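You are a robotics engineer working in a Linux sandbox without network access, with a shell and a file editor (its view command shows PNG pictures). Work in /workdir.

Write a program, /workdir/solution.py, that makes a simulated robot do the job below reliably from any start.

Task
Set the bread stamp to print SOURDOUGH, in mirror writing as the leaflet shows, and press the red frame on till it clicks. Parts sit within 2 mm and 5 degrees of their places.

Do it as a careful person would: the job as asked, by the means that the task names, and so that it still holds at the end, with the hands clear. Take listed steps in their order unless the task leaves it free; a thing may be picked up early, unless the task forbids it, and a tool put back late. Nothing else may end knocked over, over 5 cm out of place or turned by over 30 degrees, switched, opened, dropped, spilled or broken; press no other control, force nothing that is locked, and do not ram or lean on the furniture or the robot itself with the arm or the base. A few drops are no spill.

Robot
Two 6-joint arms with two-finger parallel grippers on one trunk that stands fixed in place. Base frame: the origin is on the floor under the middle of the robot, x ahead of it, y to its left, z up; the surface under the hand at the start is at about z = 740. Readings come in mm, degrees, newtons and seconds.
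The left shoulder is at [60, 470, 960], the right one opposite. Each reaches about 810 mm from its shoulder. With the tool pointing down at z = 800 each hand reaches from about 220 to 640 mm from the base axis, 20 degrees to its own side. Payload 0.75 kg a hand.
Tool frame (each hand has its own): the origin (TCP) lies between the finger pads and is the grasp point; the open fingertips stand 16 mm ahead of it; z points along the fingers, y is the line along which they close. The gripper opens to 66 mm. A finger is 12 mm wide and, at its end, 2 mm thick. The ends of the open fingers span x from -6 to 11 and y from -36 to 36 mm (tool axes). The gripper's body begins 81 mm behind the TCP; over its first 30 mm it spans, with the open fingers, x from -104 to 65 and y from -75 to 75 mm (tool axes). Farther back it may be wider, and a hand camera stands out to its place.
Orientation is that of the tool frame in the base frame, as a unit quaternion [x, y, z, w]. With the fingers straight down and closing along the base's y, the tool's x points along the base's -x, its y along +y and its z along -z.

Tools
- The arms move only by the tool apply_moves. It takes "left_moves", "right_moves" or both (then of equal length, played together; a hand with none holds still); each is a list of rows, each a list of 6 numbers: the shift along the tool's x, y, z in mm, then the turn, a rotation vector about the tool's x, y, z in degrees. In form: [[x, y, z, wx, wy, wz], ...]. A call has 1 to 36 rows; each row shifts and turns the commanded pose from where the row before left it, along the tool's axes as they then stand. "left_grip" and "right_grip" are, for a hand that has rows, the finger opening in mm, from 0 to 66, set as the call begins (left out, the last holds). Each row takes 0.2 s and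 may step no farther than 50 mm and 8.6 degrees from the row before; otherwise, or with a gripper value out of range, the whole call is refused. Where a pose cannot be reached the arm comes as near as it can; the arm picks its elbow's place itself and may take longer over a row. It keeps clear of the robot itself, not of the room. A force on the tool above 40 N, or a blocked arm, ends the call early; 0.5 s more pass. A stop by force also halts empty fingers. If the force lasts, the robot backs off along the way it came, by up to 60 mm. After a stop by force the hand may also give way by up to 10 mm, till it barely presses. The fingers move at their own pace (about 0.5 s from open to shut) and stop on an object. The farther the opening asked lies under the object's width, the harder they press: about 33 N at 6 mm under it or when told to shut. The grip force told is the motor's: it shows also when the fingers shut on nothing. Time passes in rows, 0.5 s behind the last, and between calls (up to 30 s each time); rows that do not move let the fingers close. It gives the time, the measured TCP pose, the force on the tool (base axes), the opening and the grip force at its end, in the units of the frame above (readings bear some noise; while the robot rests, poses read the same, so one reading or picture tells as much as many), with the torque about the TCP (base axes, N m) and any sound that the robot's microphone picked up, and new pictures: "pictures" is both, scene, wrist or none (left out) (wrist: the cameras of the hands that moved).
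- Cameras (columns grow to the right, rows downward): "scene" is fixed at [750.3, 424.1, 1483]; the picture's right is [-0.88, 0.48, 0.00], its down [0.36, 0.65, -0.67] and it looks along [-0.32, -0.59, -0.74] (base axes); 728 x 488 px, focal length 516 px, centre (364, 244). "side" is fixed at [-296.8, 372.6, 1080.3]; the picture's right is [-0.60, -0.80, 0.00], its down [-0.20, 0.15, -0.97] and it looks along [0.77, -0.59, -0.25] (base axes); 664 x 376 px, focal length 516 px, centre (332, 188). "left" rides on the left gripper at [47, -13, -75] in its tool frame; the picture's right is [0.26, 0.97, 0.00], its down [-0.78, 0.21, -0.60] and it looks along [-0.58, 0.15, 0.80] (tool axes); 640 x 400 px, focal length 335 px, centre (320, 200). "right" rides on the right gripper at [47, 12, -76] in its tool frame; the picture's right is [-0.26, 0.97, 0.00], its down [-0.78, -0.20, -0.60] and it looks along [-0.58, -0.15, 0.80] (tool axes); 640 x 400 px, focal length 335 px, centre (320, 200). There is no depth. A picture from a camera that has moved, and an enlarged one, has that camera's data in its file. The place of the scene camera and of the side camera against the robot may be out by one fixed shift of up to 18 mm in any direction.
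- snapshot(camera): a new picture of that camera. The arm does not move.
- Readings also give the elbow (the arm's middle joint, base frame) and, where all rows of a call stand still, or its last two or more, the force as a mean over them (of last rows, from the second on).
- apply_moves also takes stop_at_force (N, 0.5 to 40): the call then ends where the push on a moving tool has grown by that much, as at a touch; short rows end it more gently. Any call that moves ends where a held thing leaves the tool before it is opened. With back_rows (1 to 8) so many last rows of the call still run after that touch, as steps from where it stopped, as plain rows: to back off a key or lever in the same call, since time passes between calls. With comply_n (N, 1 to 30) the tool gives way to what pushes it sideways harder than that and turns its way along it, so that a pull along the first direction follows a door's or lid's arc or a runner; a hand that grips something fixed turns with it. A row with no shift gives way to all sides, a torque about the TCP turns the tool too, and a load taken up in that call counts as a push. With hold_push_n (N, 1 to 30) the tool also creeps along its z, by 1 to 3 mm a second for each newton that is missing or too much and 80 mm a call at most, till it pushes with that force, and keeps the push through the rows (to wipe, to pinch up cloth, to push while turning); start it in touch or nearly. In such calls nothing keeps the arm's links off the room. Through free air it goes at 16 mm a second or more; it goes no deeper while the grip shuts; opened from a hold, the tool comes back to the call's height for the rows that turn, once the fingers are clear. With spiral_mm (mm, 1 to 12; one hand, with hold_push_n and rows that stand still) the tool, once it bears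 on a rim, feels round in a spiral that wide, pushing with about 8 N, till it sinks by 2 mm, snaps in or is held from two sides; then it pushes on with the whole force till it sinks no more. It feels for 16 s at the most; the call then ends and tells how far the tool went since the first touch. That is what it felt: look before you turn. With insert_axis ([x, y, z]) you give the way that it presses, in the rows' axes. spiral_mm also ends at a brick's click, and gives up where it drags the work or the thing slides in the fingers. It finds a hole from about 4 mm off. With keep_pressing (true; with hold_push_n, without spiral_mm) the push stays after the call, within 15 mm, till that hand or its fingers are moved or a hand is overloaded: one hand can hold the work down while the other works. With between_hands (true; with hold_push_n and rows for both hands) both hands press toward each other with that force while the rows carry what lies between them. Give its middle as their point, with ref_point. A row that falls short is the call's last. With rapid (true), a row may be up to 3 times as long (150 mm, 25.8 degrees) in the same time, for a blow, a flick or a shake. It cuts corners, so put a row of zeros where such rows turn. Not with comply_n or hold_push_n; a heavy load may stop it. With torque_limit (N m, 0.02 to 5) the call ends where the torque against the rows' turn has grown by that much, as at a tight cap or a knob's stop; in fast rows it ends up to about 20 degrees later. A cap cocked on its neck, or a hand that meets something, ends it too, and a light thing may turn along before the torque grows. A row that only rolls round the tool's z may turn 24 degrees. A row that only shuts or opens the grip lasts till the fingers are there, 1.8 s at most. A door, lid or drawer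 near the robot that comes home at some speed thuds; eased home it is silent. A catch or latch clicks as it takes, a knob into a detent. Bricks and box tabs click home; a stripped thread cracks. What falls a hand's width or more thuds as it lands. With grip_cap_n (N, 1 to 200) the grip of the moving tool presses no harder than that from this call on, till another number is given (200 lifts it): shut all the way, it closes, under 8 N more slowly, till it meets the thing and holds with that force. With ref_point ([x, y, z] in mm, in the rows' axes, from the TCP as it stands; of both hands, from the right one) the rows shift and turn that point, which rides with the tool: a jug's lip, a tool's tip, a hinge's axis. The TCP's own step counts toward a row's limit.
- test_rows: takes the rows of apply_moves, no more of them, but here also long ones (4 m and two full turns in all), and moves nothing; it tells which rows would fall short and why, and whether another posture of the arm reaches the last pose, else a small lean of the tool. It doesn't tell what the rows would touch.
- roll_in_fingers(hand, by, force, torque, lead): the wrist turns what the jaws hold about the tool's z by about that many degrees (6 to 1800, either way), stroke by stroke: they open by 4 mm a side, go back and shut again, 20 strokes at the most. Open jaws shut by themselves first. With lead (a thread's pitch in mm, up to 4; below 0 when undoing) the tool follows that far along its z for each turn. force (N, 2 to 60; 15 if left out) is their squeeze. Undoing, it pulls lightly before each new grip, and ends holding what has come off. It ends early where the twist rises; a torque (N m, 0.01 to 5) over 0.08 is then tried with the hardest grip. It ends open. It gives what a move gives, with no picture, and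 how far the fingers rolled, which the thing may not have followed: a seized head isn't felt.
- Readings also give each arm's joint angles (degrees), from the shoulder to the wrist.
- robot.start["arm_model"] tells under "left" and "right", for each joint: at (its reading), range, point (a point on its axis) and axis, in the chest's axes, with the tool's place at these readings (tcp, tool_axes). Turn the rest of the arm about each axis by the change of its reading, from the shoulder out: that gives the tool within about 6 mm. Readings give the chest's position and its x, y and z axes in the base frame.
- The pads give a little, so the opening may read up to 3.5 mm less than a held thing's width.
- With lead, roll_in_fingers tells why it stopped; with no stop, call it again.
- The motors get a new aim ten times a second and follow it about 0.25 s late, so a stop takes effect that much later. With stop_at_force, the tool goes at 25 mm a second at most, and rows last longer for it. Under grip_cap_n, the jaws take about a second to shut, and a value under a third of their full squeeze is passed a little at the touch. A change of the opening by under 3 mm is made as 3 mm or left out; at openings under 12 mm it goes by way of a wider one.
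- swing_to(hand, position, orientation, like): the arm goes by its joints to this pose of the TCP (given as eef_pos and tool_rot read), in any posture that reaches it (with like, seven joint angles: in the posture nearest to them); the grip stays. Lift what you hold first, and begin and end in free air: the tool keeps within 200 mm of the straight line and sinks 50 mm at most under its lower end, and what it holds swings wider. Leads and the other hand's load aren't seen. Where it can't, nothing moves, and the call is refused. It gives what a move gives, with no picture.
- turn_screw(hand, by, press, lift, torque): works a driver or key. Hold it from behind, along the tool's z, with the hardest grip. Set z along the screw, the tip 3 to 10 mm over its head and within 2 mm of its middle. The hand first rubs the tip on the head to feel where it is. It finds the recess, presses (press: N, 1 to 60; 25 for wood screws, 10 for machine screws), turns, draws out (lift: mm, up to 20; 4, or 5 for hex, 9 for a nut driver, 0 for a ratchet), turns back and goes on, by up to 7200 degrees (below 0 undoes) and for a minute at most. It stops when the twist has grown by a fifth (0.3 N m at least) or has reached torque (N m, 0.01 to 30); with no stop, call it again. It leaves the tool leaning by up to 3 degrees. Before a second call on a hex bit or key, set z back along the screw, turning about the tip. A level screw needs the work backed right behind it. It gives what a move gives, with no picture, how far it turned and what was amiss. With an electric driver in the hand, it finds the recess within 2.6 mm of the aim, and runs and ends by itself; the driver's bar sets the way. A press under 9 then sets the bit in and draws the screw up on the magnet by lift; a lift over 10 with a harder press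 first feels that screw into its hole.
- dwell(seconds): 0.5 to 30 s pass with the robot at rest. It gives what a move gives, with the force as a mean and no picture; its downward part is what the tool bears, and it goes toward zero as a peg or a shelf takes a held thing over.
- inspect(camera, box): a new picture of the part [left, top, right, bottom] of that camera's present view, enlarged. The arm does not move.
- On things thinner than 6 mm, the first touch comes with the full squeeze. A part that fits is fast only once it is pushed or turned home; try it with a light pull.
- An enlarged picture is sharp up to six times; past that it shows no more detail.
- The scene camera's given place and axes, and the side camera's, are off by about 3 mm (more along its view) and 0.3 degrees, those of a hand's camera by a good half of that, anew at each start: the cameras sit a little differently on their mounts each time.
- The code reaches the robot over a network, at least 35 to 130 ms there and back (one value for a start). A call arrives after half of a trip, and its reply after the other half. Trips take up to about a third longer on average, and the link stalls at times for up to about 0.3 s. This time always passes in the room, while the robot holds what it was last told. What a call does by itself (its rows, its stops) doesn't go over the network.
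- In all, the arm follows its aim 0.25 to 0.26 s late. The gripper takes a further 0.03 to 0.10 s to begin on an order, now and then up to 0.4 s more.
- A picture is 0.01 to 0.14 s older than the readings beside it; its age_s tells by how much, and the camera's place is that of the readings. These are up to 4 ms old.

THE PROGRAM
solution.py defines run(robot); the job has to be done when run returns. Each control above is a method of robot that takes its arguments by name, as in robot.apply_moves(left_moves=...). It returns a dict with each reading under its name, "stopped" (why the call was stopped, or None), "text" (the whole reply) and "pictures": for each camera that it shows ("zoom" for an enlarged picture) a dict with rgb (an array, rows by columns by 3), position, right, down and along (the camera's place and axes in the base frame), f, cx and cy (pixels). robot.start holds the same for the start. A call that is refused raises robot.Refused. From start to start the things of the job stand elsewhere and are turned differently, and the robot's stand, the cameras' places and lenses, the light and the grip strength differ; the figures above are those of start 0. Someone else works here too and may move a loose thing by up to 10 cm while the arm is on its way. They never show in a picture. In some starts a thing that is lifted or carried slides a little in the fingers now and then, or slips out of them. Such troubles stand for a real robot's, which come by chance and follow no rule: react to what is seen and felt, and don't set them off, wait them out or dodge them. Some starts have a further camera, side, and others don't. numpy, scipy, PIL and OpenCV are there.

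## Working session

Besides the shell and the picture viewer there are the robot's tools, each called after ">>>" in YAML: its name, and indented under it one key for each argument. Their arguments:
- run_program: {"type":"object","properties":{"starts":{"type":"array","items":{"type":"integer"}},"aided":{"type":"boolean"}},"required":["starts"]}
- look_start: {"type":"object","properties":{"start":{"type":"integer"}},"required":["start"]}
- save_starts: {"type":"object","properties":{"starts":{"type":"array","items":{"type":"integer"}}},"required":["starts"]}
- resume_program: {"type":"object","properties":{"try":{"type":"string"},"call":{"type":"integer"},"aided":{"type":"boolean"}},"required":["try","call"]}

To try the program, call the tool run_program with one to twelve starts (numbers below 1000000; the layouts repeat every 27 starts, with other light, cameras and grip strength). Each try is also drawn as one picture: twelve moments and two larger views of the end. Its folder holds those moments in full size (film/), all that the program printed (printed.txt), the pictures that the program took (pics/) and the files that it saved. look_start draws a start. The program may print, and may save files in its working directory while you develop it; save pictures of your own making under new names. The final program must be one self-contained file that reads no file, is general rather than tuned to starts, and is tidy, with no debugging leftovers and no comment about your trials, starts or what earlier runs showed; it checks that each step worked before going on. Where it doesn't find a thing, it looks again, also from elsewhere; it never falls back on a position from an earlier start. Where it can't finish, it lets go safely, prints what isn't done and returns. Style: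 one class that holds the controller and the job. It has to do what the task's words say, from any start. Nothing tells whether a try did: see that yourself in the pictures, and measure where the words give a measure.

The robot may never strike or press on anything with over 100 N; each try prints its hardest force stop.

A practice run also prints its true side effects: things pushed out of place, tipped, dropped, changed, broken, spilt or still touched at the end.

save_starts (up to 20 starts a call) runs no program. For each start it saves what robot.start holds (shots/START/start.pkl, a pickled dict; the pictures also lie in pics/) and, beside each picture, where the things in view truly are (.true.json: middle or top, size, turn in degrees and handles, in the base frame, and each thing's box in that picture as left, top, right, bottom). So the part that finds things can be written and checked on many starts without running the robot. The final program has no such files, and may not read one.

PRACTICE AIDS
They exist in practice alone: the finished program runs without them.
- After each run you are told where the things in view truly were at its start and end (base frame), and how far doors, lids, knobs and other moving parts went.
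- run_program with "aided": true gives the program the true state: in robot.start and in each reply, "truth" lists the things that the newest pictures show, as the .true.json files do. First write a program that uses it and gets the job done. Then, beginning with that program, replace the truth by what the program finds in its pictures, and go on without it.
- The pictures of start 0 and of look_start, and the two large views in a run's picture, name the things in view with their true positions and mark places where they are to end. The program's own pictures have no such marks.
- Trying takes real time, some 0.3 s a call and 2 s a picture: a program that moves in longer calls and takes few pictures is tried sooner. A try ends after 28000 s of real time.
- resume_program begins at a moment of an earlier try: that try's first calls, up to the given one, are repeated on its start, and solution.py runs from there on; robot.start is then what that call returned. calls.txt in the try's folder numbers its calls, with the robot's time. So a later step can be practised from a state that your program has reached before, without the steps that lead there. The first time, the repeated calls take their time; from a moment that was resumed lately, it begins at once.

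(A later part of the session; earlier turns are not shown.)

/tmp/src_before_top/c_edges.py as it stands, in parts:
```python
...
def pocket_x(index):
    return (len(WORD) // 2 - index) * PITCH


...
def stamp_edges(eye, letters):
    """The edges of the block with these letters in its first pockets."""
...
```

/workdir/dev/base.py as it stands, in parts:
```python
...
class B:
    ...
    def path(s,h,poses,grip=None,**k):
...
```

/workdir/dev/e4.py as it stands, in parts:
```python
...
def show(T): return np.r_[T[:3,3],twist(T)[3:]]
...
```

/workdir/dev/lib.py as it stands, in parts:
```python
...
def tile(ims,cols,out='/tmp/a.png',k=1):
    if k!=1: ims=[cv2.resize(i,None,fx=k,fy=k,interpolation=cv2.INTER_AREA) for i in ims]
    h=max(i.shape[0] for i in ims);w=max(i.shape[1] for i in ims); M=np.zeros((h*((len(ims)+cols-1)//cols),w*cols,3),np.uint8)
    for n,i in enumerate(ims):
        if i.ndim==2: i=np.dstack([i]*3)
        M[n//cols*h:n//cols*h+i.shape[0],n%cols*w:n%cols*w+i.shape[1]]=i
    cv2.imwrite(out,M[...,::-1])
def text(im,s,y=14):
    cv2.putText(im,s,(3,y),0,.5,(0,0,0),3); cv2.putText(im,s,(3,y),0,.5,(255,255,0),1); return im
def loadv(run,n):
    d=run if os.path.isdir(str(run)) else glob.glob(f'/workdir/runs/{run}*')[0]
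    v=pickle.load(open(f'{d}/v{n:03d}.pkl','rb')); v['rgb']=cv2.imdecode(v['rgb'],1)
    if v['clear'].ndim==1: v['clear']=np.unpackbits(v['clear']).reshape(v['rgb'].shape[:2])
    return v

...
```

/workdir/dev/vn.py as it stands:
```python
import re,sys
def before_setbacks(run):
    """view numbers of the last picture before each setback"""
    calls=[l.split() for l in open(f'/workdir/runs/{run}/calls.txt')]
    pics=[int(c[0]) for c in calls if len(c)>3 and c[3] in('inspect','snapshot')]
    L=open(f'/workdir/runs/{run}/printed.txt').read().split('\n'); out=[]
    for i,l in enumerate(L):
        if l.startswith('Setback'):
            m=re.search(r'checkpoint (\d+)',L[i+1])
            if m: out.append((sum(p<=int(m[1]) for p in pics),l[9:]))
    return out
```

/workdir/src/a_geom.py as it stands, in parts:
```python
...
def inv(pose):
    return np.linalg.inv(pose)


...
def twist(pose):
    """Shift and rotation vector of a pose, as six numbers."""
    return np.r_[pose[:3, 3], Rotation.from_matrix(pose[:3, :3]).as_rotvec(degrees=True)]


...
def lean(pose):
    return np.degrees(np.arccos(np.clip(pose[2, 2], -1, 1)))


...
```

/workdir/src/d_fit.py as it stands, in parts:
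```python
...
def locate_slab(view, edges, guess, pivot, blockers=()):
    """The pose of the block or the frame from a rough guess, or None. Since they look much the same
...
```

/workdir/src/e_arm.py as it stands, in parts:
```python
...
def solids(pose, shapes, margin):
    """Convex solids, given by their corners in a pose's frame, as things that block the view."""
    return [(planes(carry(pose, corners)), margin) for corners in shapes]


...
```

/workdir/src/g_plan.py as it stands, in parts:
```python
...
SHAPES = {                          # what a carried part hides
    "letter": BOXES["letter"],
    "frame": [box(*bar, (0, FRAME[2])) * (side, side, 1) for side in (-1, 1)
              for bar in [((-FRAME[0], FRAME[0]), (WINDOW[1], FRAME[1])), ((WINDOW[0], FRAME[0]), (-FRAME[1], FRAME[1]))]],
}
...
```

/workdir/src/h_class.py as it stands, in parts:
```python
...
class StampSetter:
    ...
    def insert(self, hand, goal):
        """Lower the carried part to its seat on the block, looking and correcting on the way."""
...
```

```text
truly, at the start (base frame, mm): bread stamp block middle [464.0, -131.0, 758.0], turned -91.0 degrees; letter s block middle [568.0, 25.0, 753.0], turned -173.0 degrees; letter o block middle [397.0, 99.0, 753.0], turned -19.0 degrees; letter u block middle [505.0, -340.0, 753.0], turned -42.0 degrees; letter r block middle [315.0, 33.0, 753.0], turned 20.0 degrees; letter d block middle [430.0, -354.0, 753.0], turned 62.0 degrees; letter o block middle [444.0, 41.0, 753.0], turned 103.0 degrees; letter u block middle [357.0, -30.0, 753.0], turned -64.0 degrees; letter g block middle [343.0, -168.0, 753.0], turned -111.0 degrees; letter h block middle [521.0, 188.0, 753.0], turned -129.0 degrees; stamp frame middle [602.0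, -164.0, 745.0], turned 83.0 degrees; letter y block middle [327.0, -105.0, 753.0], turned -85.0 degrees; letter e block middle [482.0, -285.0, 753.0], turned -98.0 degrees; thermometer middle [362.0, 255.0, 748.0], turned -82.0 degrees; green mailer right inner wall middle [402.0, 353.0, 741.0], turned to 0.0 degrees (shut 90.0, open 0.0); salt box middle [537.0, 330.0, 748.0], turned -98.0 degrees
truly, at the end (base frame, mm): bread stamp block middle [467.0, -125.0, 758.0], turned -91.0 degrees; letter s block middle [466.0, -210.0, 774.0], turned 89.0 degrees; letter o block middle [468.0, -105.0, 774.0], turned 89.0 degrees; letter u block middle [466.0, -167.0, 774.0], turned -91.0 degrees; letter r block middle [466.0, -146.0, 774.0], turned -91.0 degrees; letter d block middle [467.0, -126.0, 774.0], turned -91.0 degrees; letter o block middle [466.0, -188.0, 774.0], turned -91.0 degrees; letter u block middle [468.0, -83.0, 774.0], turned -91.0 degrees; letter g block middle [469.0, -62.0, 774.0], turned -91.0 degrees; letter h block middle [469.0, -41.0, 774.0], turned 89.0 degrees; stamp frame middle [467.0, -125.0, 774.0], turned 89.0 degrees; green mailer right front ear middle [320.0, 426.0, 741.0], turned to -0.0 degrees (shut 90.0, open 0.0); green mailer right outer wall middle [402.0, 417.0, 741.0], turned to -0.0 degrees (shut 90.0, open 0.0); green mailer right wall top middle [402.0, 385.0, 741.0], turned to 0.0 degrees (shut 90.0, open 0.0); green mailer right inner wall middle [402.0, 353.0, 741.0], turned to 0.0 degrees (shut 90.0, open 0.0); green mailer front wall middle [319.0, 540.0, 741.0], turned to 0.0 degrees (shut 90.0, open 0.0)
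truly, parts that move: green mailer right inner wall turns from 90 (shut) to 0 (open) degrees: 0 at the start, 0 to 0 on the way, 0 at the end; green mailer right front ear turns from 90 (shut) to 0 (open) degrees: -0 at the start, -0 to -0 on the way, -0 at the end; green mailer right outer wall turns from 90 (shut) to 0 (open) degrees: -0 at the start, -0 to -0 on the way, -0 at the end; green mailer right wall top turns from 90 (shut) to 0 (open) degrees: 0 at the start, 0 to 0 on the way, 0 at the end; green mailer front wall turns from 90 (shut) to 0 (open) degrees: 0 at the start, 0 to 0 on the way, 0 at the end; green mailer right back ear turns from 90 (shut) to 0 (open) degrees: 0 at the start, 0 to 0 on the way, 0 at the end






















































































































































































































































































































































































































































































































































































































































































































































































































































































































































































































































































































































































































































































































































































































































































































































































































































































































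















































































































































































































































































































































































































































































































































































































































































































































































































































END SOURDOUGH True True 609.0

start 44: the program ran to its end; ended at 1034 s after 608 calls; force stops 0; side effects: none; picture: runs/024_start44/film.png
truly, at the start (base frame, mm): bread stamp block middle [462.0, -66.0, 758.0], turned -97.0 degrees; letter s block middle [363.0, -60.0, 753.0], turned -144.0 degrees; letter o block middle [360.0, -13.0, 753.0], turned -13.0 degrees; letter u block middle [300.0, -46.0, 753.0], turned -19.0 degrees; letter r block middle [413.0, 115.0, 753.0], turned -154.0 degrees; letter d block middle [435.0, -320.0, 753.0], turned 143.0 degrees; letter o block middle [331.0, 65.0, 753.0], turned -114.0 degrees; letter u block middle [320.0, 170.0, 753.0], turned 92.0 degrees; letter g block middle [404.0, -381.0, 753.0], turned 70.0 degrees; letter h block middle [376.0, -141.0, 753.0], turned -162.0 degrees; stamp frame middle [575.0, -128.0, 745.0], turned 82.0 degrees; thermometer middle [362.0, 255.0,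 748.0], turned -82.0 degrees; letter y block middle [327.0, -105.0, 753.0], turned -85.0 degrees; green mailer right inner wall middle [401.0, 354.0, 741.0], turned to 0.0 degrees (shut 90.0, open 0.0); letter e block middle [482.0, -285.0, 753.0], turned -98.0 degrees; green mailer right wall top middle [401.0, 385.0, 741.0], turned to 0.0 degrees (shut 90.0, open 0.0)
truly, at the end (base frame, mm): bread stamp block middle [461.0, -65.0, 758.0], turned -97.0 degrees; letter s block middle [451.0, -148.0, 774.0], turned 83.0 degrees; letter o block middle [453.0, -127.0, 774.0], turned 83.0 degrees; letter u block middle [456.0, -106.0, 774.0], turned -97.0 degrees; letter r block middle [458.0, -86.0, 774.0], turned -97.0 degrees; letter d block middle [461.0, -65.0, 774.0], turned -97.0 degrees; letter o block middle [463.0, -44.0, 774.0], turned -97.0 degrees; letter u block middle [363.0, 40.0, 753.0], turned 2.0 degrees; letter g block middle [404.0, -381.0, 753.0], turned 70.0 degrees; letter h block middle [376.0, -141.0, 753.0], turned -162.0 degrees; stamp frame middle [575.0, -128.0, 745.0], turned 82.0 degrees; green mailer right front ear middle [320.0, 427.0, 741.0], turned to -0.0 degrees (shut 90.0, open 0.0); green mailer right outer wall middle [401.0, 418.0, 741.0], turned to -0.0 degrees (shut 90.0, open 0.0); green mailer right wall top middle [401.0, 385.0, 741.0], turned to 0.0 degrees (shut 90.0, open 0.0); green mailer right inner wall middle [401.0, 354.0, 741.0], turned to 0.0 degrees (shut 90.0, open 0.0); green mailer front wall middle [319.0, 540.0, 741.0], turned to 0.0 degrees (shut 90.0, open 0.0)
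truly, parts that move: green mailer right inner wall turns from 90 (shut) to 0 (open) degrees: 0 at the start, 0 to 0 on the way, 0 at the end; green mailer right wall top turns from 90 (shut) to 0 (open) degrees: 0 at the start, 0 to 0 on the way, 0 at the end; green mailer right front ear turns from 90 (shut) to 0 (open) degrees: -0 at the start, -0 to -0 on the way, -0 at the end; green mailer right outer wall turns from 90 (shut) to 0 (open) degrees: -0 at the start, -0 to -0 on the way, -0 at the end; green mailer front wall turns from 90 (shut) to 0 (open) degrees: 0 at the start, 0 to 0 on the way, 0 at the end; green mailer right back ear turns from 90 (shut) to 0 (open) degrees: 0 at the start, 0 to 0 on the way, 0 at the end






















































































































































































































































































































































































































































































































































































































































































































































































































































































































































































































































































































































































































































































































































































































































































































































































































































































































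















































































































































































































































































































































































































































































































































































































































































































































































































































END SOURDO False False 1033.8

start 45: the program ran to its end; ended at 977 s after 623 calls; force stops 2, the hardest at 40 N; side effects: bs e10 was pushed out of place; picture: runs/024_start45/film.png
truly, at the start (base frame, mm): bread stamp block middle [478.0, -120.0, 758.0], turned -91.0 degrees; letter s block middle [282.0, -170.0, 753.0], turned 22.0 degrees; letter o block middle [500.0, 55.0, 753.0], turned 125.0 degrees; letter u block middle [437.0, -335.0, 753.0], turned 41.0 degrees; letter r block middle [405.0, 110.0, 753.0], turned 124.0 degrees; letter d block middle [393.0, -238.0, 753.0], turned 133.0 degrees; letter o block middle [400.0, -167.0, 753.0], turned 174.0 degrees; letter u block middle [533.0, 157.0, 753.0], turned -39.0 degrees; letter g block middle [388.0, 22.0, 753.0], turned -33.0 degrees; letter h block middle [437.0, 39.0, 753.0], turned -100.0 degrees; stamp frame middle [557.0, -216.0, 745.0], turned 91.0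 degrees; letter y block middle [327.0, -105.0, 753.0], turned -85.0 degrees; thermometer middle [362.0, 255.0, 748.0], turned -82.0 degrees; letter e block middle [482.0, -285.0, 753.0], turned -98.0 degrees; green mailer right inner wall middle [401.0, 354.0, 741.0], turned to 0.0 degrees (shut 90.0, open 0.0); salt box middle [537.0, 330.0, 748.0], turned -98.0 degrees
truly, at the end (base frame, mm): bread stamp block middle [482.0, -111.0, 758.0], turned -92.0 degrees; letter s block middle [479.0, -195.0, 774.0], turned -92.0 degrees; letter o block middle [483.0, -90.0, 774.0], turned -92.0 degrees; letter u block middle [480.0, -153.0, 774.0], turned -92.0 degrees; letter r block middle [481.0, -132.0, 774.0], turned -92.0 degrees; letter d block middle [482.0, -111.0, 774.0], turned -92.0 degrees; letter o block middle [480.0, -174.0, 774.0], turned -92.0 degrees; letter u block middle [483.0, -70.0, 774.0], turned -92.0 degrees; letter g block middle [484.0, -48.0, 774.0], turned -92.0 degrees; letter h block middle [485.0, -27.0, 774.0], turned -92.0 degrees; stamp frame middle [482.0, -111.0, 774.0], turned -92.0 degrees; green mailer right front ear middle [320.0, 427.0, 741.0], turned to -0.0 degrees (shut 90.0, open 0.0); green mailer right outer wall middle [401.0, 418.0, 741.0], turned to -0.0 degrees (shut 90.0, open 0.0); green mailer right wall top middle [401.0, 385.0, 741.0], turned to 0.0 degrees (shut 90.0, open 0.0); green mailer right inner wall middle [401.0, 354.0, 741.0], turned to 0.0 degrees (shut 90.0, open 0.0); green mailer front wall middle [319.0, 540.0, 741.0], turned to 0.0 degrees (shut 90.0, open 0.0)
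truly, parts that move: green mailer right inner wall turns from 90 (shut) to 0 (open) degrees: 0 at the start, 0 to 0 on the way, 0 at the end; green mailer right front ear turns from 90 (shut) to 0 (open) degrees: -0 at the start, -0 to -0 on the way, -0 at the end; green mailer right outer wall turns from 90 (shut) to 0 (open) degrees: -0 at the start, -0 to -0 on the way, -0 at the end; green mailer right wall top turns from 90 (shut) to 0 (open) degrees: 0 at the start, 0 to 0 on the way, 0 at the end; green mailer front wall turns from 90 (shut) to 0 (open) degrees: 0 at the start, 0 to 0 on the way, 0 at the end; green mailer right back ear turns from 90 (shut) to 0 (open) degrees: 0 at the start, 0 to 0 on the way, 0 at the end






















































































































































































































































































































































































































































































































































































































































































































































































































































































































































































































































































































































































































































































































































































































































































































































































































































































































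














































































































































































































































































































































































































































































































































































































































































































































































































































END SOURDOUGH True False 976.5

start 46: the program ran to its end; ended at 594 s after 402 calls; force stops 0; side effects: none; picture: runs/024_start46/film.png
truly, at the start (base frame, mm): bread stamp block middle [415.0, -188.0, 758.0], turned -91.0 degrees; letter s block middle [290.0, 6.0, 753.0], turned -4.0 degrees; letter o block middle [318.0, -44.0, 753.0], turned -10.0 degrees; letter u block middle [391.0, -496.0, 753.0], turned 105.0 degrees; letter r block middle [433.0, 23.0, 753.0], turned -37.0 degrees; letter d block middle [335.0, -428.0, 753.0], turned -133.0 degrees; letter o block middle [353.0, 68.0, 753.0], turned -31.0 degrees; letter u block middle [533.0, 27.0, 753.0], turned -4.0 degrees; letter g block middle [321.0, -203.0, 753.0], turned 91.0 degrees; letter h block middle [423.0, -29.0, 753.0], turned -56.0 degrees; stamp frame middle [530.0, -168.0, 745.0], turned 85.0 degrees; thermometer middle [312.0, 205.0, 748.0],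 turned -82.0 degrees; letter y block middle [277.0, -155.0, 753.0], turned -85.0 degrees; letter e block middle [432.0, -335.0, 753.0], turned -98.0 degrees; green mailer right inner wall middle [352.0, 303.0, 741.0], turned to 0.0 degrees (shut 90.0, open 0.0); salt box middle [487.0, 280.0, 748.0], turned -98.0 degrees
truly, at the end (base frame, mm): bread stamp block middle [419.0, -186.0, 758.0], turned -93.0 degrees; letter s block middle [415.0, -270.0, 774.0], turned -93.0 degrees; letter o block middle [416.0, -249.0, 774.0], turned 87.0 degrees; letter u block middle [417.0, -228.0, 774.0], turned -93.0 degrees; letter r block middle [418.0, -207.0, 774.0], turned -93.0 degrees; letter d block middle [419.0, -186.0, 774.0], turned -93.0 degrees; letter o block middle [420.0, -166.0, 774.0], turned 87.0 degrees; letter u block middle [421.0, -145.0, 774.0], turned -93.0 degrees; letter g block middle [422.0, -123.0, 774.0], turned -93.0 degrees; letter h block middle [423.0, -102.0, 774.0], turned 87.0 degrees; stamp frame middle [419.0, -186.0, 774.0], turned 87.0 degrees; green mailer right outer wall middle [352.0, 367.0, 741.0], turned to -0.0 degrees (shut 90.0, open 0.0); green mailer right wall top middle [352.0, 335.0, 741.0], turned to 0.0 degrees (shut 90.0, open 0.0); green mailer right inner wall middle [352.0, 303.0, 741.0], turned to 0.0 degrees (shut 90.0, open 0.0); letter e block middle [432.0, -335.0, 753.0], turned -98.0 degrees; green mailer right back ear middle [433.0, 376.0, 741.0], turned to 0.0 degrees (shut 90.0, open 0.0)
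truly, parts that move: green mailer right inner wall turns from 90 (shut) to 0 (open) degrees: 0 at the start, 0 to 0 on the way, 0 at the end; green mailer right outer wall turns from 90 (shut) to 0 (open) degrees: -0 at the start, -0 to -0 on the way, -0 at the end; green mailer right wall top turns from 90 (shut) to 0 (open) degrees: 0 at the start, 0 to 0 on the way, 0 at the end; green mailer right back ear turns from 90 (shut) to 0 (open) degrees: 0 at the start, 0 to 0 on the way, 0 at the end





































































































































































































































































































































































































































































































































































































































































































































































































































































































































































































































































































































































































































































































































































































































































































































































































































































































































































































































































































































































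
































































































































































































































































































































































































































































































































































































END SOURDOUGH True True 594.2
```

```bash
cd /workdir; for r in 39 42 44 45; do python3 dev/brief.py 024_start$r | cut -c1-260 | uniq -c | sed 's/^ *1 //' ; done; grep -h "Setback\|HEARD" runs/024_start4[0136]/printed.txt | cut -c1-200
```

```text
===== 024_start39
 p77/51 p123/75
#51 L S [453. 153.] 43 s-0 t-0 x -0 w18.0 F9
#69 R S [324. 32.] -150 s-0 t5 x 1 w18.0 p38/13 v37 (-1.0,0.8,18.4) (-0.2,-0.1,3.4) (0.6,0.2,0.7) s0.90
#97 R O [368. -30.] 125 s-0 t-0 x -0 w18.0 p94/15 v46 (-0.1,-0.7,15.5) (1.0,-0.4,1.8) s0.81
#120 R U [ 345. -188.] 6 s-0 t-0 x -0 w18.0 p138/53 v54 (-1.7,-0.8,17.8) (-0.3,1.3,11.6) (-1.0,0.7,11.3) (-1.8,1.9,8.1) (0.1,0.9,12.3) (-1.2,1.3,7.4)W (0.3,-0.2,3.2) (-2.7,1.6,3.4 r2,2,1)W (-2.7,1.7,3.3)W (-2.8,1.5,3.7)W (-2.6,1.6,3.5)
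Setback: the U would not go into its place LM[ 2.51 -1.57 -2.29 -1.41 -2.49 -0.33] F14
#168 R U [378. -79.] -124 s180 t-0 x 0 w18.0 p159/51 v71 (-0.0,1.5,18.1) (-0.9,1.0,12.0) (-1.1,0.6,7.0)W (-0.7,-0.4,1.3) s0.84
#195 L R [414. 79.] 131 s90 t-0 x -0 w15.8 LM[-3.25 -0.93 -2.49 -1.97 0.45 -0.14]
#213 R R [348. 8.] -30 s-0 t-0 x -0 w18.0 p114/55 v84 (-1.6,-1.8,16.3) (-0.2,0.4,9.7) (-0.4,0.4,6.9)W (0.7,-0.2,2.2) (0.2,0.2,0.9) s0.89
#245 L D [400. 151.] 19 s-0 t-0 x -0 w18.0
#263 R D [348. 8.] 180 s-0 t-0 x -0 w18.0 p110/44 v98 (1.1,1.0,18.2) (-0.2,1.3,7.5)W (1.0,-0.5,1.3 r-2,-2,-0) s0.72
#291 R O [293. 104.] 102 s-0 t-20 x -4 w17.8 p167/60 v107 (-1.7,-0.3,16.8) (-2.7,1.4,8.8) (1.0,-0.8,10.5) (-1.2,1.3,10.5) (-0.2,0.2,11.0) (0.8,-0.8,7.2)W (0.9,0.7,2.0) LM[-3.78 -0.39 2.33 -2.38 2.76 -0.4 ] (-2.6,0.0,2.3)W (-2.5,0.4,2.4)W (-0.9,-0.3,1.3) s0.73
#333 R U [ 372. -256.] 0 s-0 t10 x 2 w18.0 p103/47 v123 (1.3,2.0,17.5) (0.8,-1.6,7.8)W (1.0,0.1,7.3)W (-0.1,0.2,0.6) s0.88
#361 R G [ 463. -424.] 40 s-0 t15 x 3 w18.0 p109/55 v133 (0.9,0.1,16.9) (0.2,-0.3,2.6) (0.4,-0.1,0.6) s0.84
#386 R H [ 379. -161.] 162 s-0 t20 x 4 w18.0 p171/63 v142 (-0.9,-2.4,17.5) (1.1,0.1,10.4) (-0.7,0.9,7.5)W (0.2,-0.2,1.1) s0.88
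#415 R frame [ 601. -171.] -87 s180 t-25 x 20 p95/71 w43.0 p124/65 v152 (-1.7,-3.2,24.6) (1.8,-0.6,15.9) (-0.3,1.0,17.9) (1.2,-1.2,17.7) (0.2,1.2,18.1) (0.1,0.5,17.9) (0.6,-0.4,11.0) (-0.2,0.5,3.7)W (1.0,0.3,1.4) p283/101 touch [ 1.19 1.96 -0.92] pressed 25 [ 
HEARD 463 ['heard: snap'] None {} pressed 30 [1.54 2.76 0.82] [-12.34, -13.22, 31.05]
Done: the stamp prints SOURDOUGH, and the frame has clicked home.
END SOURDOUGH True True 771.8
===== 024_start42
 p122/98 p123/77
#53 L S [471. 27.] -53 s-0 t-14 x -3 w17.7 LM[ 0.44 -2.62 0.09 -0.54 -0.26 0.23]
#71 R S [324. 8.] -60 s-0 t-0 x -0 w17.7 p25/1 v39 (-0.7,0.5,18.3) (0.0,-0.2,3.9) (-2.5,0.1,2.4 r-2,3,-0)W (-2.4,-0.1,2.4 r-2,2,-0)W (-2.4,-0.3,2.5 r-3,2,-0)W (-2.2,0.2,2.1)
Setback: the S would not go into its place LM[ 1.21 1.19 -2.84 1.55 -0.6 0.78]
#111 R S [ 540. -304.] 30 s-0 t-0 x -0 w17.7 p38/13 v51 (-1.1,0.2,17.8) (-0.2,0.3,4.4) (0.2,0.3,0.5) s0.90
#136 R O [ 611. -295.] 148 s-0 t5 x 1 w17.7 p102/27 v60 (0.6,0.5,16.4) (-0.4,0.3,6.3)W (0.2,-0.1,2.2) (-0.5,0.1,0.7) s0.85
#165 R U [ 421. -310.] 171 s-0 t-0 x -0 w17.7 p138/29 v70 (1.7,0.7,16.7) (-0.9,-0.9,10.3) (0.2,-0.2,3.1) (1.6,0.2,-0.3 r0,-2,0) s0.85
#194 R R [ 359. -185.] 90 s-0 t-0 x -0 w17.7 p112/53 v80 (0.6,-0.2,17.1) (-0.2,0.4,6.7)W (0.7,-0.2,1.6) s0.82
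#219 R D [ 281. -185.] -78 s-0 t-0 x -0 w17.7 p120/41 v89 (0.5,2.2,19.1) (-0.3,-0.6,9.2) (-0.7,0.6,6.4)W (0.4,-0.3,2.6) LM[-2.58 0.99 2.28 2.05 3.22 0.87] (-2.6,1.5,2.8 r2,3,1)W (-2.9,1.5,3.3 r0,4,-0)W (-2.5,1.5,2.7)W (-2.4,1.5,2.8)
Setback: the D would not go into its place F12
#262 R D [ 396. -112.] 180 s-0 t-0 x -0 w17.7 p111/44 v103 (-1.5,-0.7,19.2) (-1.2,0.9,13.9) (1.1,-0.2,11.3) (-0.7,0.5,5.6) (-2.4,1.6,2.4)W (-2.8,1.8,3.3 r3,3,1)W (-2.3,1.6,2.6)W (-2.5,1.6,3.1 r2,1,0)
Setback: the D would not go into its place LM[ 3.01 -1.93 -2.5 -2.8 -3.15 -0.99] F9
#305 R D [ 396. -112.] -90 s-0 t-0 x -0 w17.7 p114/43 v117 (-0.3,-1.1,16.7) (-0.2,-0.0,4.5) (-2.5,0.5,3.0 r0,3,0)W (-2.5,1.6,3.0 r2,2,1)W (-2.5,1.6,3.0)W (-2.2,1.8,2.5 r3,1,1)
Setback: the D would not go into its place F10
#343 R D [ 396. -112.] 0 s-0 t-0 x -0 w17.7 p134/37 v129 (-0.2,0.5,17.0) (-0.0,0.2,4.0) (1.8,0.3,-0.6 r0,-3,1) s0.74
#368 R O [348. 104.] 63 s-0 t-20 x -4 w17.7 p155/54 v138 (1.7,1.6,17.0) (-0.9,-0.0,11.4) (0.2,0.5,4.4) (0.8,0.3,0.4) s0.72
#395 R U [ 405. -215.] 156 s-0 t-0 x -0 w17.7 p124/56 v148 (2.2,2.0,17.9) (-1.1,-0.8,10.3) (-0.3,0.2,4.6) (1.4,-0.3,0.5 r-2,-3,-1) s0.91
#423 R G [ 359. -221.] -92 s-0 t5 x 1 w17.7 p124/64 v158 (1.6,1.6,17.2) (0.1,0.4,11.0) (-0.9,1.2,7.8)W (0.8,-0.4,0.5) s0.86
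#450 R H [399. -50.] 92 s-0 t-10 x -2 w17.7 p138/35 v168 (0.1,-3.0,18.9) (-0.1,-0.2,11.1) (0.6,-0.4,7.1)W (-1.0,0.3,1.4) s0.78
#477 R frame [586. -93.] -84 s90 t-14 x 104 p83/80
Setback: the frame is not where it was p123/83
#484 R frame [583. -92.] -84 s90 t-14 x 104 p76/74
Setback: the frame is not where it was p124/83
#491 R frame [583. -92.] -84 s90 t-14 x 104 p78/76
Setback: the frame is not where it was p123/85
#498 R frame [582. -93.] -84 s90 t-14 x 104 p79/76
Setback: the frame is not where it was p123/84
#505 R frame [582. -93.] -84 s90 t-14 x 104 p76/76
Setback: the frame is not where it was p123/85
#512 R frame [582. -92.] -84 s90 t-14 x 104 p77/74
Setback: the frame is not where it was p122/85
#519 R frame [582. -93.] -84 s90 t-14 x 104 p79/75
Setback: the frame is not where it was p124/84
#526 R frame [582. -93.] -84 s90 t-14 x 104 p77/75
Setback: the frame is not where it was p124/83
#533 R frame [582. -92.] -84 s90 t-14 x 104 p79/78
Setback: the frame is not where it was
Not done: the letters are set, but the frame has not clicked home.
END SOURDOUGH False False 787.4
===== 024_start44
 p63/36 p95/93 p133/110
#57 R S [363. -62.] 36 s-0 t-0 x -0 w17.9 p42/15 v40 (0.1,0.8,18.3) (0.1,0.3,3.7) (1.7,0.3,-0.0 r-0,-3,0) s0.90
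#82 R O [359. -13.] 167 s-0 t-0 x -0 w17.9 p97/12 v49 (0.6,0.6,18.7) (0.1,0.6,6.5)W (0.8,-0.3,1.8) s0.90
#109 R U [299. -47.] -20 s-0 t-0 x -0 w17.9 p147/42 v58 (-0.0,0.4,16.4) (-0.8,0.7,7.2)W (0.8,-0.2,2.0) (1.6,-0.1,0.1 r-1,-3,-0) s0.81
#136 L R [415. 110.] -155 s-0 t-0 x -0 w17.9
#154 R R [348. -16.] -90 s-0 t-0 x -0 w17.9 p159/81 v71 (1.0,0.8,17.6) (-0.6,0.4,6.9)W (0.8,-0.2,1.7) s0.86
#181 R D [ 434. -319.] 142 s-0 t-0 x -0 w17.9 p135/57 v80 (-1.1,0.3,16.7) (-0.7,0.2,6.5)W (0.3,0.3,0.2) s0.78
#208 R O [334. 63.] 65 s-0 t-10 x -2 w17.9 p187/62 v89 (1.3,1.1,17.1) (-0.6,0.1,10.9) (-0.8,0.1,4.7) (1.8,-0.4,-0.6) s0.68
#235 L U [326. 175.] 91 s-0 t-30 x -6 w17.9 p188/80
Setback: the block is not where it was p357/128 LM[ 1.1 -2.53 -0.13 -0.16 0.41 -0.85] F13
#266 L U [468. 248.] 90 s-0 t-30 x -6 w17.9 p197/88
Setback: the block is not where it was p358/126
#295 L U [468. 248.] 90 s-0 t-30 x -6 w17.9 p194/89
Setback: the block is not where it was p356/126 LM[ 1.37 -2.64 -0.14 -0.4 0.23 -1.02]
#324 L U [468. 248.] 90 s-0 t-30 x -6 w17.9 p192/86
Setback: the block is not where it was p361/130 LM[ 0.9 -2.73 -0.14 -0.18 0.28 -0.87] F9
#353 L U [468. 248.] 90 s-0 t-30 x -6 w17.9 p197/87
Setback: the block is not where it was p359/133 LM[ 1.41 -2.6 -0.03 0.01 0.22 -0.7 ]
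#382 L U [468. 248.] 90 s-0 t-30 x -6 w17.9 p188/77
Setback: the block is not where it was p355/128 F10
#411 L U [468. 248.] 90 s-0 t-30 x -6 w17.9 p188/79
Setback: the block is not where it was p362/133
#440 L U [468. 248.] 90 s-0 t-30 x -6 w17.9 p188/81
Setback: the block is not where it was p362/133 F10
#469 L U [468. 248.] 90 s-0 t-30 x -6 w17.9 p203/87
Setback: the block is not where it was p360/128 LM[ 0.93 -2.9 0.32 -0.17 0.29 -0.86]
#498 L U [468. 248.] 90 s-0 t-30 x -6 w17.9 p189/81
Setback: the block is not where it was p360/130
#527 L U [468. 248.] 90 s-0 t-30 x -6 w17.9 p189/81
Setback: the block is not where it was p358/128 LM[ 0.94 -2.87 0.08 -0.15 0.3 -0.7 ] F9
#556 L U [468. 248.] 90 s-0 t-30 x -6 w17.9 p185/78
Setback: the block is not where it was p357/131 F10
#585 L U [468. 248.] 90 s-0 t-30 x -6 w17.9 p191/86
Setback: the block is not where it was
Not done: the letters UGH are not set, and the frame is not on.
END SOURDO False False 1033.8
===== 024_start45
 p87/69 p118/68
#57 R S [ 283. -170.] 21 s-0 t-0 x -0 w17.8 p25/7 v36 (1.3,-0.1,18.7) (0.1,-0.8,10.7) (-0.3,0.0,4.7) (1.7,-0.7,-0.8 r-2,-2,-0) s0.90
#86 R O [ 401. -170.] 172 s-0 t-0 x -0 w17.8 p77/3 v46 (0.4,1.2,19.0) (-1.0,0.7,13.0) (0.1,0.1,5.5) (0.9,-0.1,-0.2) s0.88
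#115 R U [ 434. -336.] 40 s-0 t-0 x -0 w17.8 p125/15 v56 (0.3,0.5,18.1) (0.0,-0.2,3.5) (1.4,0.1,0.0 r-0,-3,-0) s0.90
#140 L R [406. 112.] 125 s90 t-0 x -0 w15.8
#158 R R [324. -16.] -150 s-0 t-0 x -0 w17.8 p147/68 v68 (-0.4,-1.6,16.3) (0.8,-0.9,9.8) (-0.3,0.2,4.6) LM[ 2.85 -0.29 -1.94 0.57 -3.48 0.51] (1.9,0.6,-0.4 r1,-4,1) s0.92
#188 R D [ 392. -242.] 132 s-0 t-0 x -0 w17.8 p146/49 v78 (0.5,-1.3,12.0) (0.2,-0.7,8.3)W (0.4,0.5,7.7)W (1.3,-0.5,0.6 r-1,-2,-1) s0.66
#216 L O [504. 57.] 124 s180 t-14 x 3 w17.8 F11
#234 R O [324. -16.] 30 s-0 t-0 x -0 w17.8 p129/37 v91 (1.0,0.6,15.3) (0.4,-0.4,2.2) (1.8,-0.6,-1.4) s0.88
#261 L U [538. 160.] -40 s-0 t-7 x -1 w17.8
#279 R U [324. -16.] -60 s-0 t5 x 1 w17.8 p90/29 v103 (-1.2,-0.8,18.3) (0.3,0.3,4.5) (0.7,-0.1,0.9 r-1,-3,-0) s0.90
#306 L G [390. 27.] -33 s-0 t-0 x -0 w17.8
#324 R G [348. 8.] 180 s-0 t10 x 2 w17.8 p89/31 v115 (0.6,-3.0,14.7) (-0.5,1.5,11.6) (1.2,-0.7,9.1) (-1.0,0.1,11.8) (-0.8,0.8,6.9)W (-0.0,-0.1,0.1) s0.84
#358 R H [439. 43.] 79 s-0 t-20 x -4 w17.8 LM[ 1.89 1. 3.24 0.14 -0.24 -0.27] p142/49 v127 (-1.9,-0.7,17.3) (-0.8,-0.2,11.1) (1.0,0.2,6.4)W (1.6,-0.1,6.1) (-0.3,-0.9,10.3) (0.0,-0.3,7.4)W (1.4,0.0,6.2) (0.2,-0.1,10.5) (1.2,-0.0,6.3)W (0.7,-0.4,6.9)W
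Setback: the block is not where it was p349/162 F14
#408 R H [ 324. -184.] 180 s-0 t-15 x -3 w17.8 p143/44 v145 (-3.9,1.8,27.8) (-2.5,0.4,11.4) (-1.9,1.4,8.8) (0.8,-0.2,9.9) (-0.8,-0.3,6.2)W (-1.6,0.2,1.9) s0.75
#437 R frame [ 550. -213.] -90 s-0 t-0 x -0 p85/58 w43.0 p20/18
Setback: the block is not where it was p167/51
#463 R frame [ 564. -400.] 60 s-0 t-0 x -0 p108/71 w43.0
HEARD 473 [] stopped in row 15 (right hand): the held thing left the tool; the commanded pose is now the measured one {}
Setback: the right arm was stopped: stopped in row 15 (right hand): the held thing left the tool; the commanded pose is now the measured one
Setback: the frame is not in the fingers p113/82
#477 R frame [ 489. -264.] -170 s180 t-0 x -54 p98/73 w43.0 LM[ 0.08 -1. -2.57 0.19 3.15 0.25] F10
#494 R frame [ 372. -304.] -90 s-0 t-0 x -0 p98/71 w43.0 p119/66 v170 (0.2,-1.1,24.1) (0.4,1.0,19.8) (2.0,-0.5,9.5) (1.4,0.0,0.9) p235/74 touch [0.52 1.04 2.48] pressed 25 [0.89 2.52 4.58] [-2.07, -2.63, 18.79] pressed 30 [1.02 2.92 4.68] [-6.69, -7.02, 31.37]
Setback: the frame has not clicked p234/71 touch [0.35 1.08 3.09] pressed 25 [1.45 2.93 4.29] [-5.31, -5.46, 18.8] pressed 30 [1.57 3.42 4.49] [-8.82, -8.9, 32.06] pressed 30 [1.68 3.61 4.39] [-9.32, -9.46, 32.85]
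Setback: the frame has not clicked p238/75 touch [-0.04 0.04 3.61] pressed 25 [1.14 1.48 4.21] [-8.27, -7.53, 19.15] pressed 30 [1.35 1.77 4.21] [-14.51, -13.12, 31.36] pressed 30 [1.67 2.06 4.31] [-12.57, -11.71, 33.82]
Setback: the frame has not clicked p235/74 touch [0.01 0.66 4.38] pressed 25 [0.38 1.95 4.38] [-7.59, -7.09, 19.59] pressed 30 [0.5 2.34 4.38] [-11.91, -11.65, 31.3] pressed 30 [0.61 2.43 4.38] [-14.82, -13.64, 33.37]
Setback: the frame has not clicked p237/73 touch [1.01 1.64 3.33] pressed 25 [1.28 2.92 4.23] [-2.1, -2.91, 19.31] pressed 30 [1.5 3.31 4.33] [-5.52, -6.33, 31.36] pressed 30 [1.61 3.41 4.33] [-5.83, -6.44, 32.53]
Setback: the frame has not clicked p236/69 touch [0.27 0.16 4.02] pressed 25 [0.53 1.25 4.52] [-12.08, -9.99, 19.78]
HEARD 583 [] stopped in row 6 (right hand): the force on the tool passed its limit at 40 N (the readings are from after the stop); the commanded pose is now the measured one {} pressed 30 [0.3 0.76 3.92] [-15.31, -12.91, 29.98] pressed 30 [2.07 3.87 4.32] [-9.
Setback: the frame has not clicked p229/66 touch [1.44 1.91 2.94] pressed 25 [1.82 3.29 4.74] [-8.23, -7.66, 18.68]
HEARD 594 [] stopped in row 4 (right hand): the force on the tool passed its limit at 40 N (the readings are from after the stop); the commanded pose is now the measured one {} pressed 30 [1.65 2.1 4.24] [-19.81, -17.25, 27.76] pressed 30 [2.82 5.14 4.54] [-8.
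Setback: the frame has not clicked p236/70 touch [0.54 0.29 4.13] pressed 25 [0.83 1.77 4.23] [-9.79, -8.8, 19.03] pressed 30 [1.06 2.26 4.33] [-9.86, -9.4, 31.46] pressed 30 [1.06 2.26 4.33] [-11.33, -10.14, 33.25]
Setback: the frame has not clicked p246/79 touch [ 0.12 -0.1 3.48] pressed 25 [0.52 1.68 4.58] [-1.96, -2.98, 18.42] pressed 30 [0.64 1.97 4.68] [-8.72, -8.93, 30.98] pressed 30 [0.75 2.17 4.68] [-11.2, -11.14, 33.42]
Setback: the frame has not clicked
Not done: the letters are set, but the frame has not clicked home.
END SOURDOUGH True False 976.5
Setback: the S is not where it was
HEARD 393 ['heard: snap'] None {}
HEARD 400 ['heard: snap'] None {}
Setback: the S is not where it was
Setback: the O is not where it was
HEARD 403 ['heard: snap'] stopped in row 6 (right hand): the force on the tool passed its limit at 40 N (the readings are from after the stop); the commanded pose is now the measured one {}
HEARD 396 ['heard: snap'] None {}
```

```bash
cd /workdir; grep -n -A14 "checkpoint 463" runs/024_start45/printed.txt | cut -c1-160; cat > dev/show.py <<'E'
exec(open('/workdir/dev/lib.py').read())
# show.py run:n,n run:n ... [cols]
ims=[]
for a in sys.argv[1:-1]:
    run,ns=a.split(':')
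    for n in map(int,ns.split(',')):
        v=loadv(run,n); ims.append(text(cv2.resize(v['rgb'],(480,300),interpolation=cv2.INTER_AREA),f'{run} v{n}'))
tile(ims,int(sys.argv[-1]))
E
python3 - <<'E'
import sys; sys.path.insert(0,'/workdir/dev')
from vn import *
for r in ('024_start42','024_start44','024_start45'): print(r,[(n,l[4:22]) for n,l in before_setbacks(r)][:6])
E
```

```text
486:      checkpoint 463 step
487-TAKE right frame [ 564. -400.] 60 spin -0 tilt -0 x -0 q [  7.  57.  65.   3.  58. -54.] cpu 78.6
488-   t=730.1 #465 r n=5 err [-0.3   0.5  -4.88] q [ 0.13  0.7  -0.18 -0.17 -0.01  0.52] F [5.2, 0.1, 0.8]
489-       pitch [48, 60, 71, 108, 64, 40, 20] 0.93
490-   t=733.2 #467 r n=8 err [-2.27 -0.84 -0.61] q [ 0.   -0.23  0.58 -0.18 -0.14 -0.14] F [-5.8, -1.8, 2.4]
491-   t=735.3 #469 r n=5 err [ 0.33 -0.02 -0.43] q [-0.04  0.06 -0.02  0.11 -0.12 -0.1 ] F [-3.1, 0.1, 3.6]
492-   t=738.2 #471 r n=3 err [ 1.2  0.4 -0.6] q [ 0.05  0.19 -0.25 -0.07 -0.1   0.08] F [3.9, 0.3, -6.5]
493-   width 43.0
494-HEARD 473 [] stopped in row 15 (right hand): the held thing left the tool; the commanded pose is now the measured one {}
495-Setback: the right arm was stopped: stopped in row 15 (right hand): the held thing left the tool; the commanded pose is now the measured one
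496-      checkpoint 473 step
497-Setback: the frame is not in the fingers
498-      checkpoint 473 step
499-   t=747.2 #475 r n=6 err [ 0.   -2.5  -1.93] q [-0.2  -0.18  0.67 -0.17 -0.24 -0.52] F [-3.3, -2.2, -2.6]
500-       pitch [31, 46, 71, 113, 82, 63, 42] 0.91
024_start42 [(47, 'S would not go int'), (99, 'D would not go int'), (113, 'D would not go int'), (125, 'D would not go int'), (176, 'frame is not where'), (179, 'frame is not where')]
024_start44 [(99, 'block is not where'), (107, 'block is not where'), (115, 'block is not where'), (123, 'block is not where'), (131, 'block is not where'), (139, 'block is not where')]
024_start45 [(140, 'block is not where'), (156, 'block is not where'), (162, 'right arm was stop'), (162, 'frame is not in th'), (178, 'frame has not clic'), (180, 'frame has not clic')]
```

```bash
cd /workdir; python3 dev/show.py 024_start42:176 024_start44:98,99 024_start45:140,156,160,163,176,178 3; grep -A12 "checkpoint 235" runs/024_start44/printed.txt | tail -8 | cut -c1-150;  grep -B3 "Setback: the block" runs/024_start45/printed.txt | cut -c1-150
```

```text
   t=367.3 #243 l n=5 err [-0.65  0.22  0.  ] q [-0.01  0.04 -0.03 -0.13  0.17 -0.17] F [-4.9, 6.4, 2.7]
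   t=370.3 #245 l n=3 err [-0.4 -0.4  0.9] q [-0.06 -0.13  0.03 -0.04  0.04 -0.19] F [-0.6, -0.4, -5.1]
   width 17.9
   t=378.9 #247 l n=33 err [-1.86  0.45 -1.6 ] q [-0.18  0.12 -0.04  0.37  0.41 -0.56] F [0.0, -0.6, 0.7]
      v99 load moved [-1.05  1.52 -0.25  0.34 -0.12  0.79]
       pitch [7, 6, 71, 188, 80, 51, 28] 0.84
      v99 block 0.84 482
Setback: the block is not where it was
   t=618.2 #395 r n=3 err [0.76 0.66 5.1 ] q [-0.01 -0.44 -0.12 -0.03  0.27  0.07] F [-9.4, -7.5, 8.6]
      v139 wiggle
      v140 block 0.43 197
Setback: the block is not where it was
--
      v156 frame in hand 0.9
      v156 load moved [ 0.2   0.88  0.05  0.38  0.16 -0.27]
       pitch [14, 12, 14, 20, 18, 16, 11] 0.74
Setback: the block is not where it was
```

View /tmp/a.png

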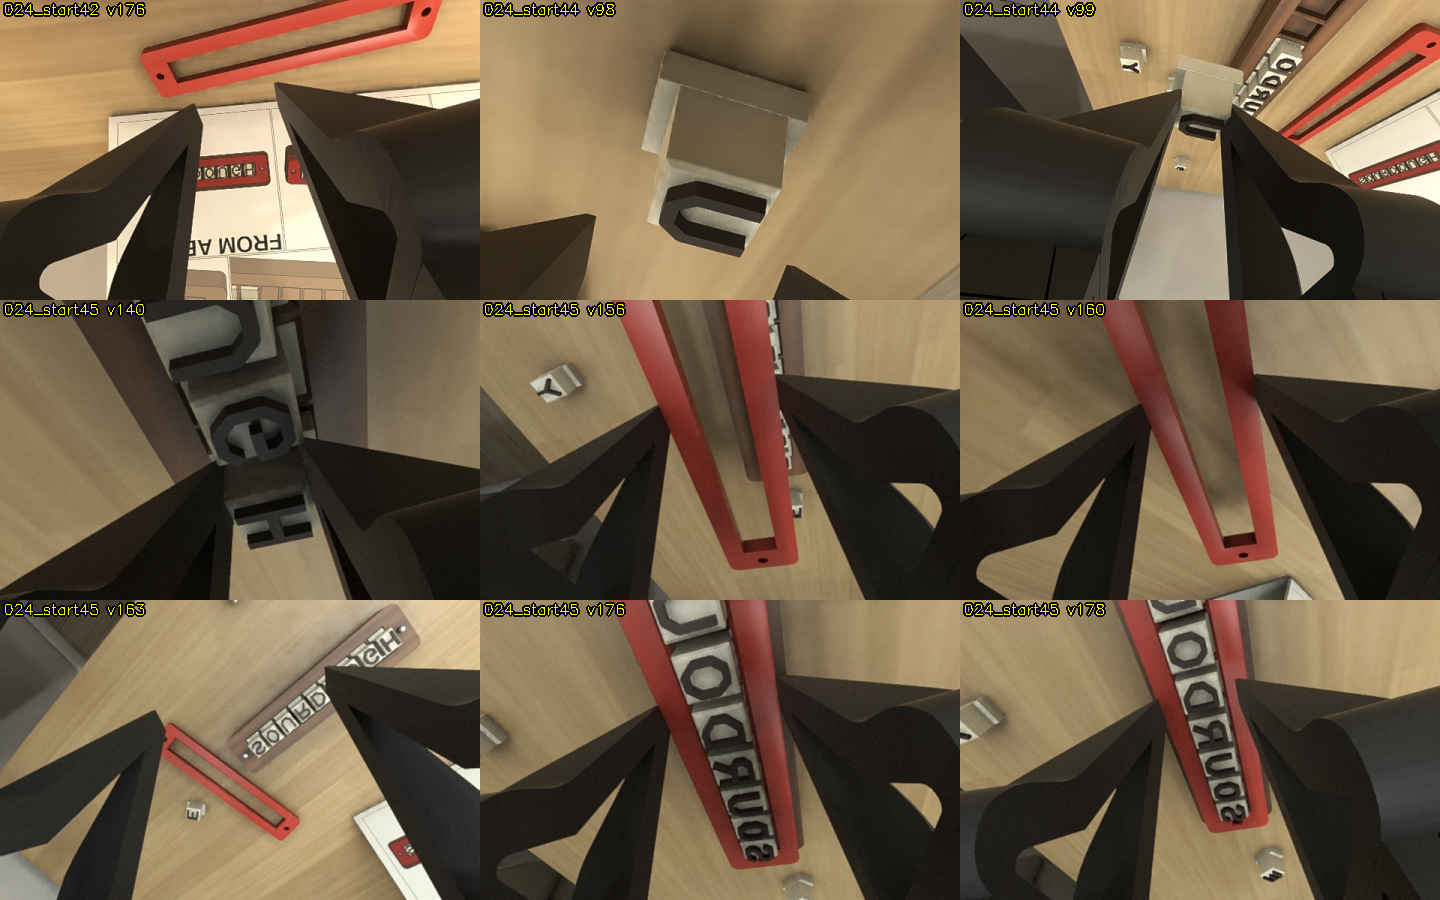

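```bash
cd /workdir; sed -n '/checkpoint 494/,/checkpoint 5/p' runs/024_start45/printed.txt | cut -c1-150 | tail -32; python3 - <<'E'
exec(open('/workdir/dev/lib.py').read())
ims=[]
for n in (158,162,165,166,169,170):
    v=loadv('024_start45',n); ims.append(text(v['rgb'].copy(),str(n)))
tile(ims,3,k=.8)
v=loadv('024_start44',99); e=lambda eye: stamp_edges(eye,v['seated'])
p=locate_slab(v,e,v['block']['pose'],(pocket_x(6),0,0),solids(v['tool']@v['load']['grip'],SHAPES['letter'],1.5))
print(lean(p),twist(inv(v['block']['pose'])@p),twist(v['tool']@inv(v['read']))[3:],(v['tool']-v['read'])[2,3], (v['tool']-p)[:3,3])
E
```

```text
      v170 block 0.75 390
      v170 off [-17.9  -72.67 135.37   0.05   0.87   0.21]
   t=799.3 #506 r n=2 err [ 4.06 -5.95 -0.97] q [-0.79 -0.09  0.36  0.04 -0.12 -0.5 ] F [-10.0, -8.7, 0.5]
      v171 frame in hand 0.83
      v171 block 0.77 122
      v171 off [ -2.77 -31.62  93.87  -0.32   0.33  -0.09]
   t=801.5 #508 r n=5 err [-1.43 -0.22 -2.33] q [ 0.04 -0.05  0.57  0.11 -0.41  0.09] F [-1.9, -1.5, 1.3]
      v172 frame in hand 0.77
      v172 load moved [ 0.11  0.34  0.56  0.78  0.07 -0.09]
      v172 block 0.76 478
      v172 off [-0.45 -2.09 38.56  1.67 -0.33 -0.35]
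   t=803.4 #510 r n=3 err [-0.8  -0.31 -0.58] q [ 0.06 -0.06  0.24 -0.08 -0.06 -0.07] F [-10.6, -8.4, 1.3]
      v173 frame in hand 0.8
      v173 block 0.81 512
      v173 off [ 0.24 -1.05 24.12 -0.12 -0.64  0.2 ]
   t=805.1 #512 r n=2 err [0.8  0.16 0.82] q [ 0.03 -0.11  0.03 -0.18 -0.18  0.01] F [-2.2, -1.1, 2.2]
      v174 frame in hand 0.8
      v174 block 0.84 503
      v174 off [ 0.36  0.98 19.83  0.17 -0.4  -0.05]
   t=807.3 #514 r n=4 err [-0.28 -0.93 -1.77] q [-0.04  0.2  -0.03 -0.06  0.12  0.18] F [-8.9, -8.1, 1.7]
      v175 frame in hand 0.78
      v175 load moved [ 1.23 -0.11 -0.24 -0.42  0.29  0.05]
      v175 block 0.79 509
      v175 off [ 2.   -0.46  9.52 -1.25 -0.41 -0.02]
   t=809.7 #516 r n=5 err [0.38 0.16 2.86] q [-0.   -0.31  0.03 -0.03  0.11  0.19] F [-8.1, -7.7, 5.5]
      v176 frame in hand 0.49
      v176 load moved [ 1.56 -0.22  0.23 -1.14  0.8  -0.01]
      v176 block 0.81 602
      v176 off [ 1.39  0.03  0.94 -1.76  0.8  -0.17]
   t=811.3 #518 r n=1 err [0.5 0.1 0.1] q [ 0.02  0.1  -0.22 -0.12  0.11 -0.1 ] F [-3.2, -2.9, -1.9]
   t=814.6 #520 r n=5 err [ 0.  -0.   0.3] q [ 0.   -0.01 -0.03 -0.    0.05 -0.16] F [0.4, 0.9, -5.5]
      checkpoint 520 step
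       pitch [7, 4, 73, 190, 82, 53, 30] 0.84
2.560722800381536 [  6.02 -13.73 -18.1   -2.55  -0.25  -2.62] [-5.07  4.3   0.09] -6.367579550395703 [-62.15  92.13 130.53]
```

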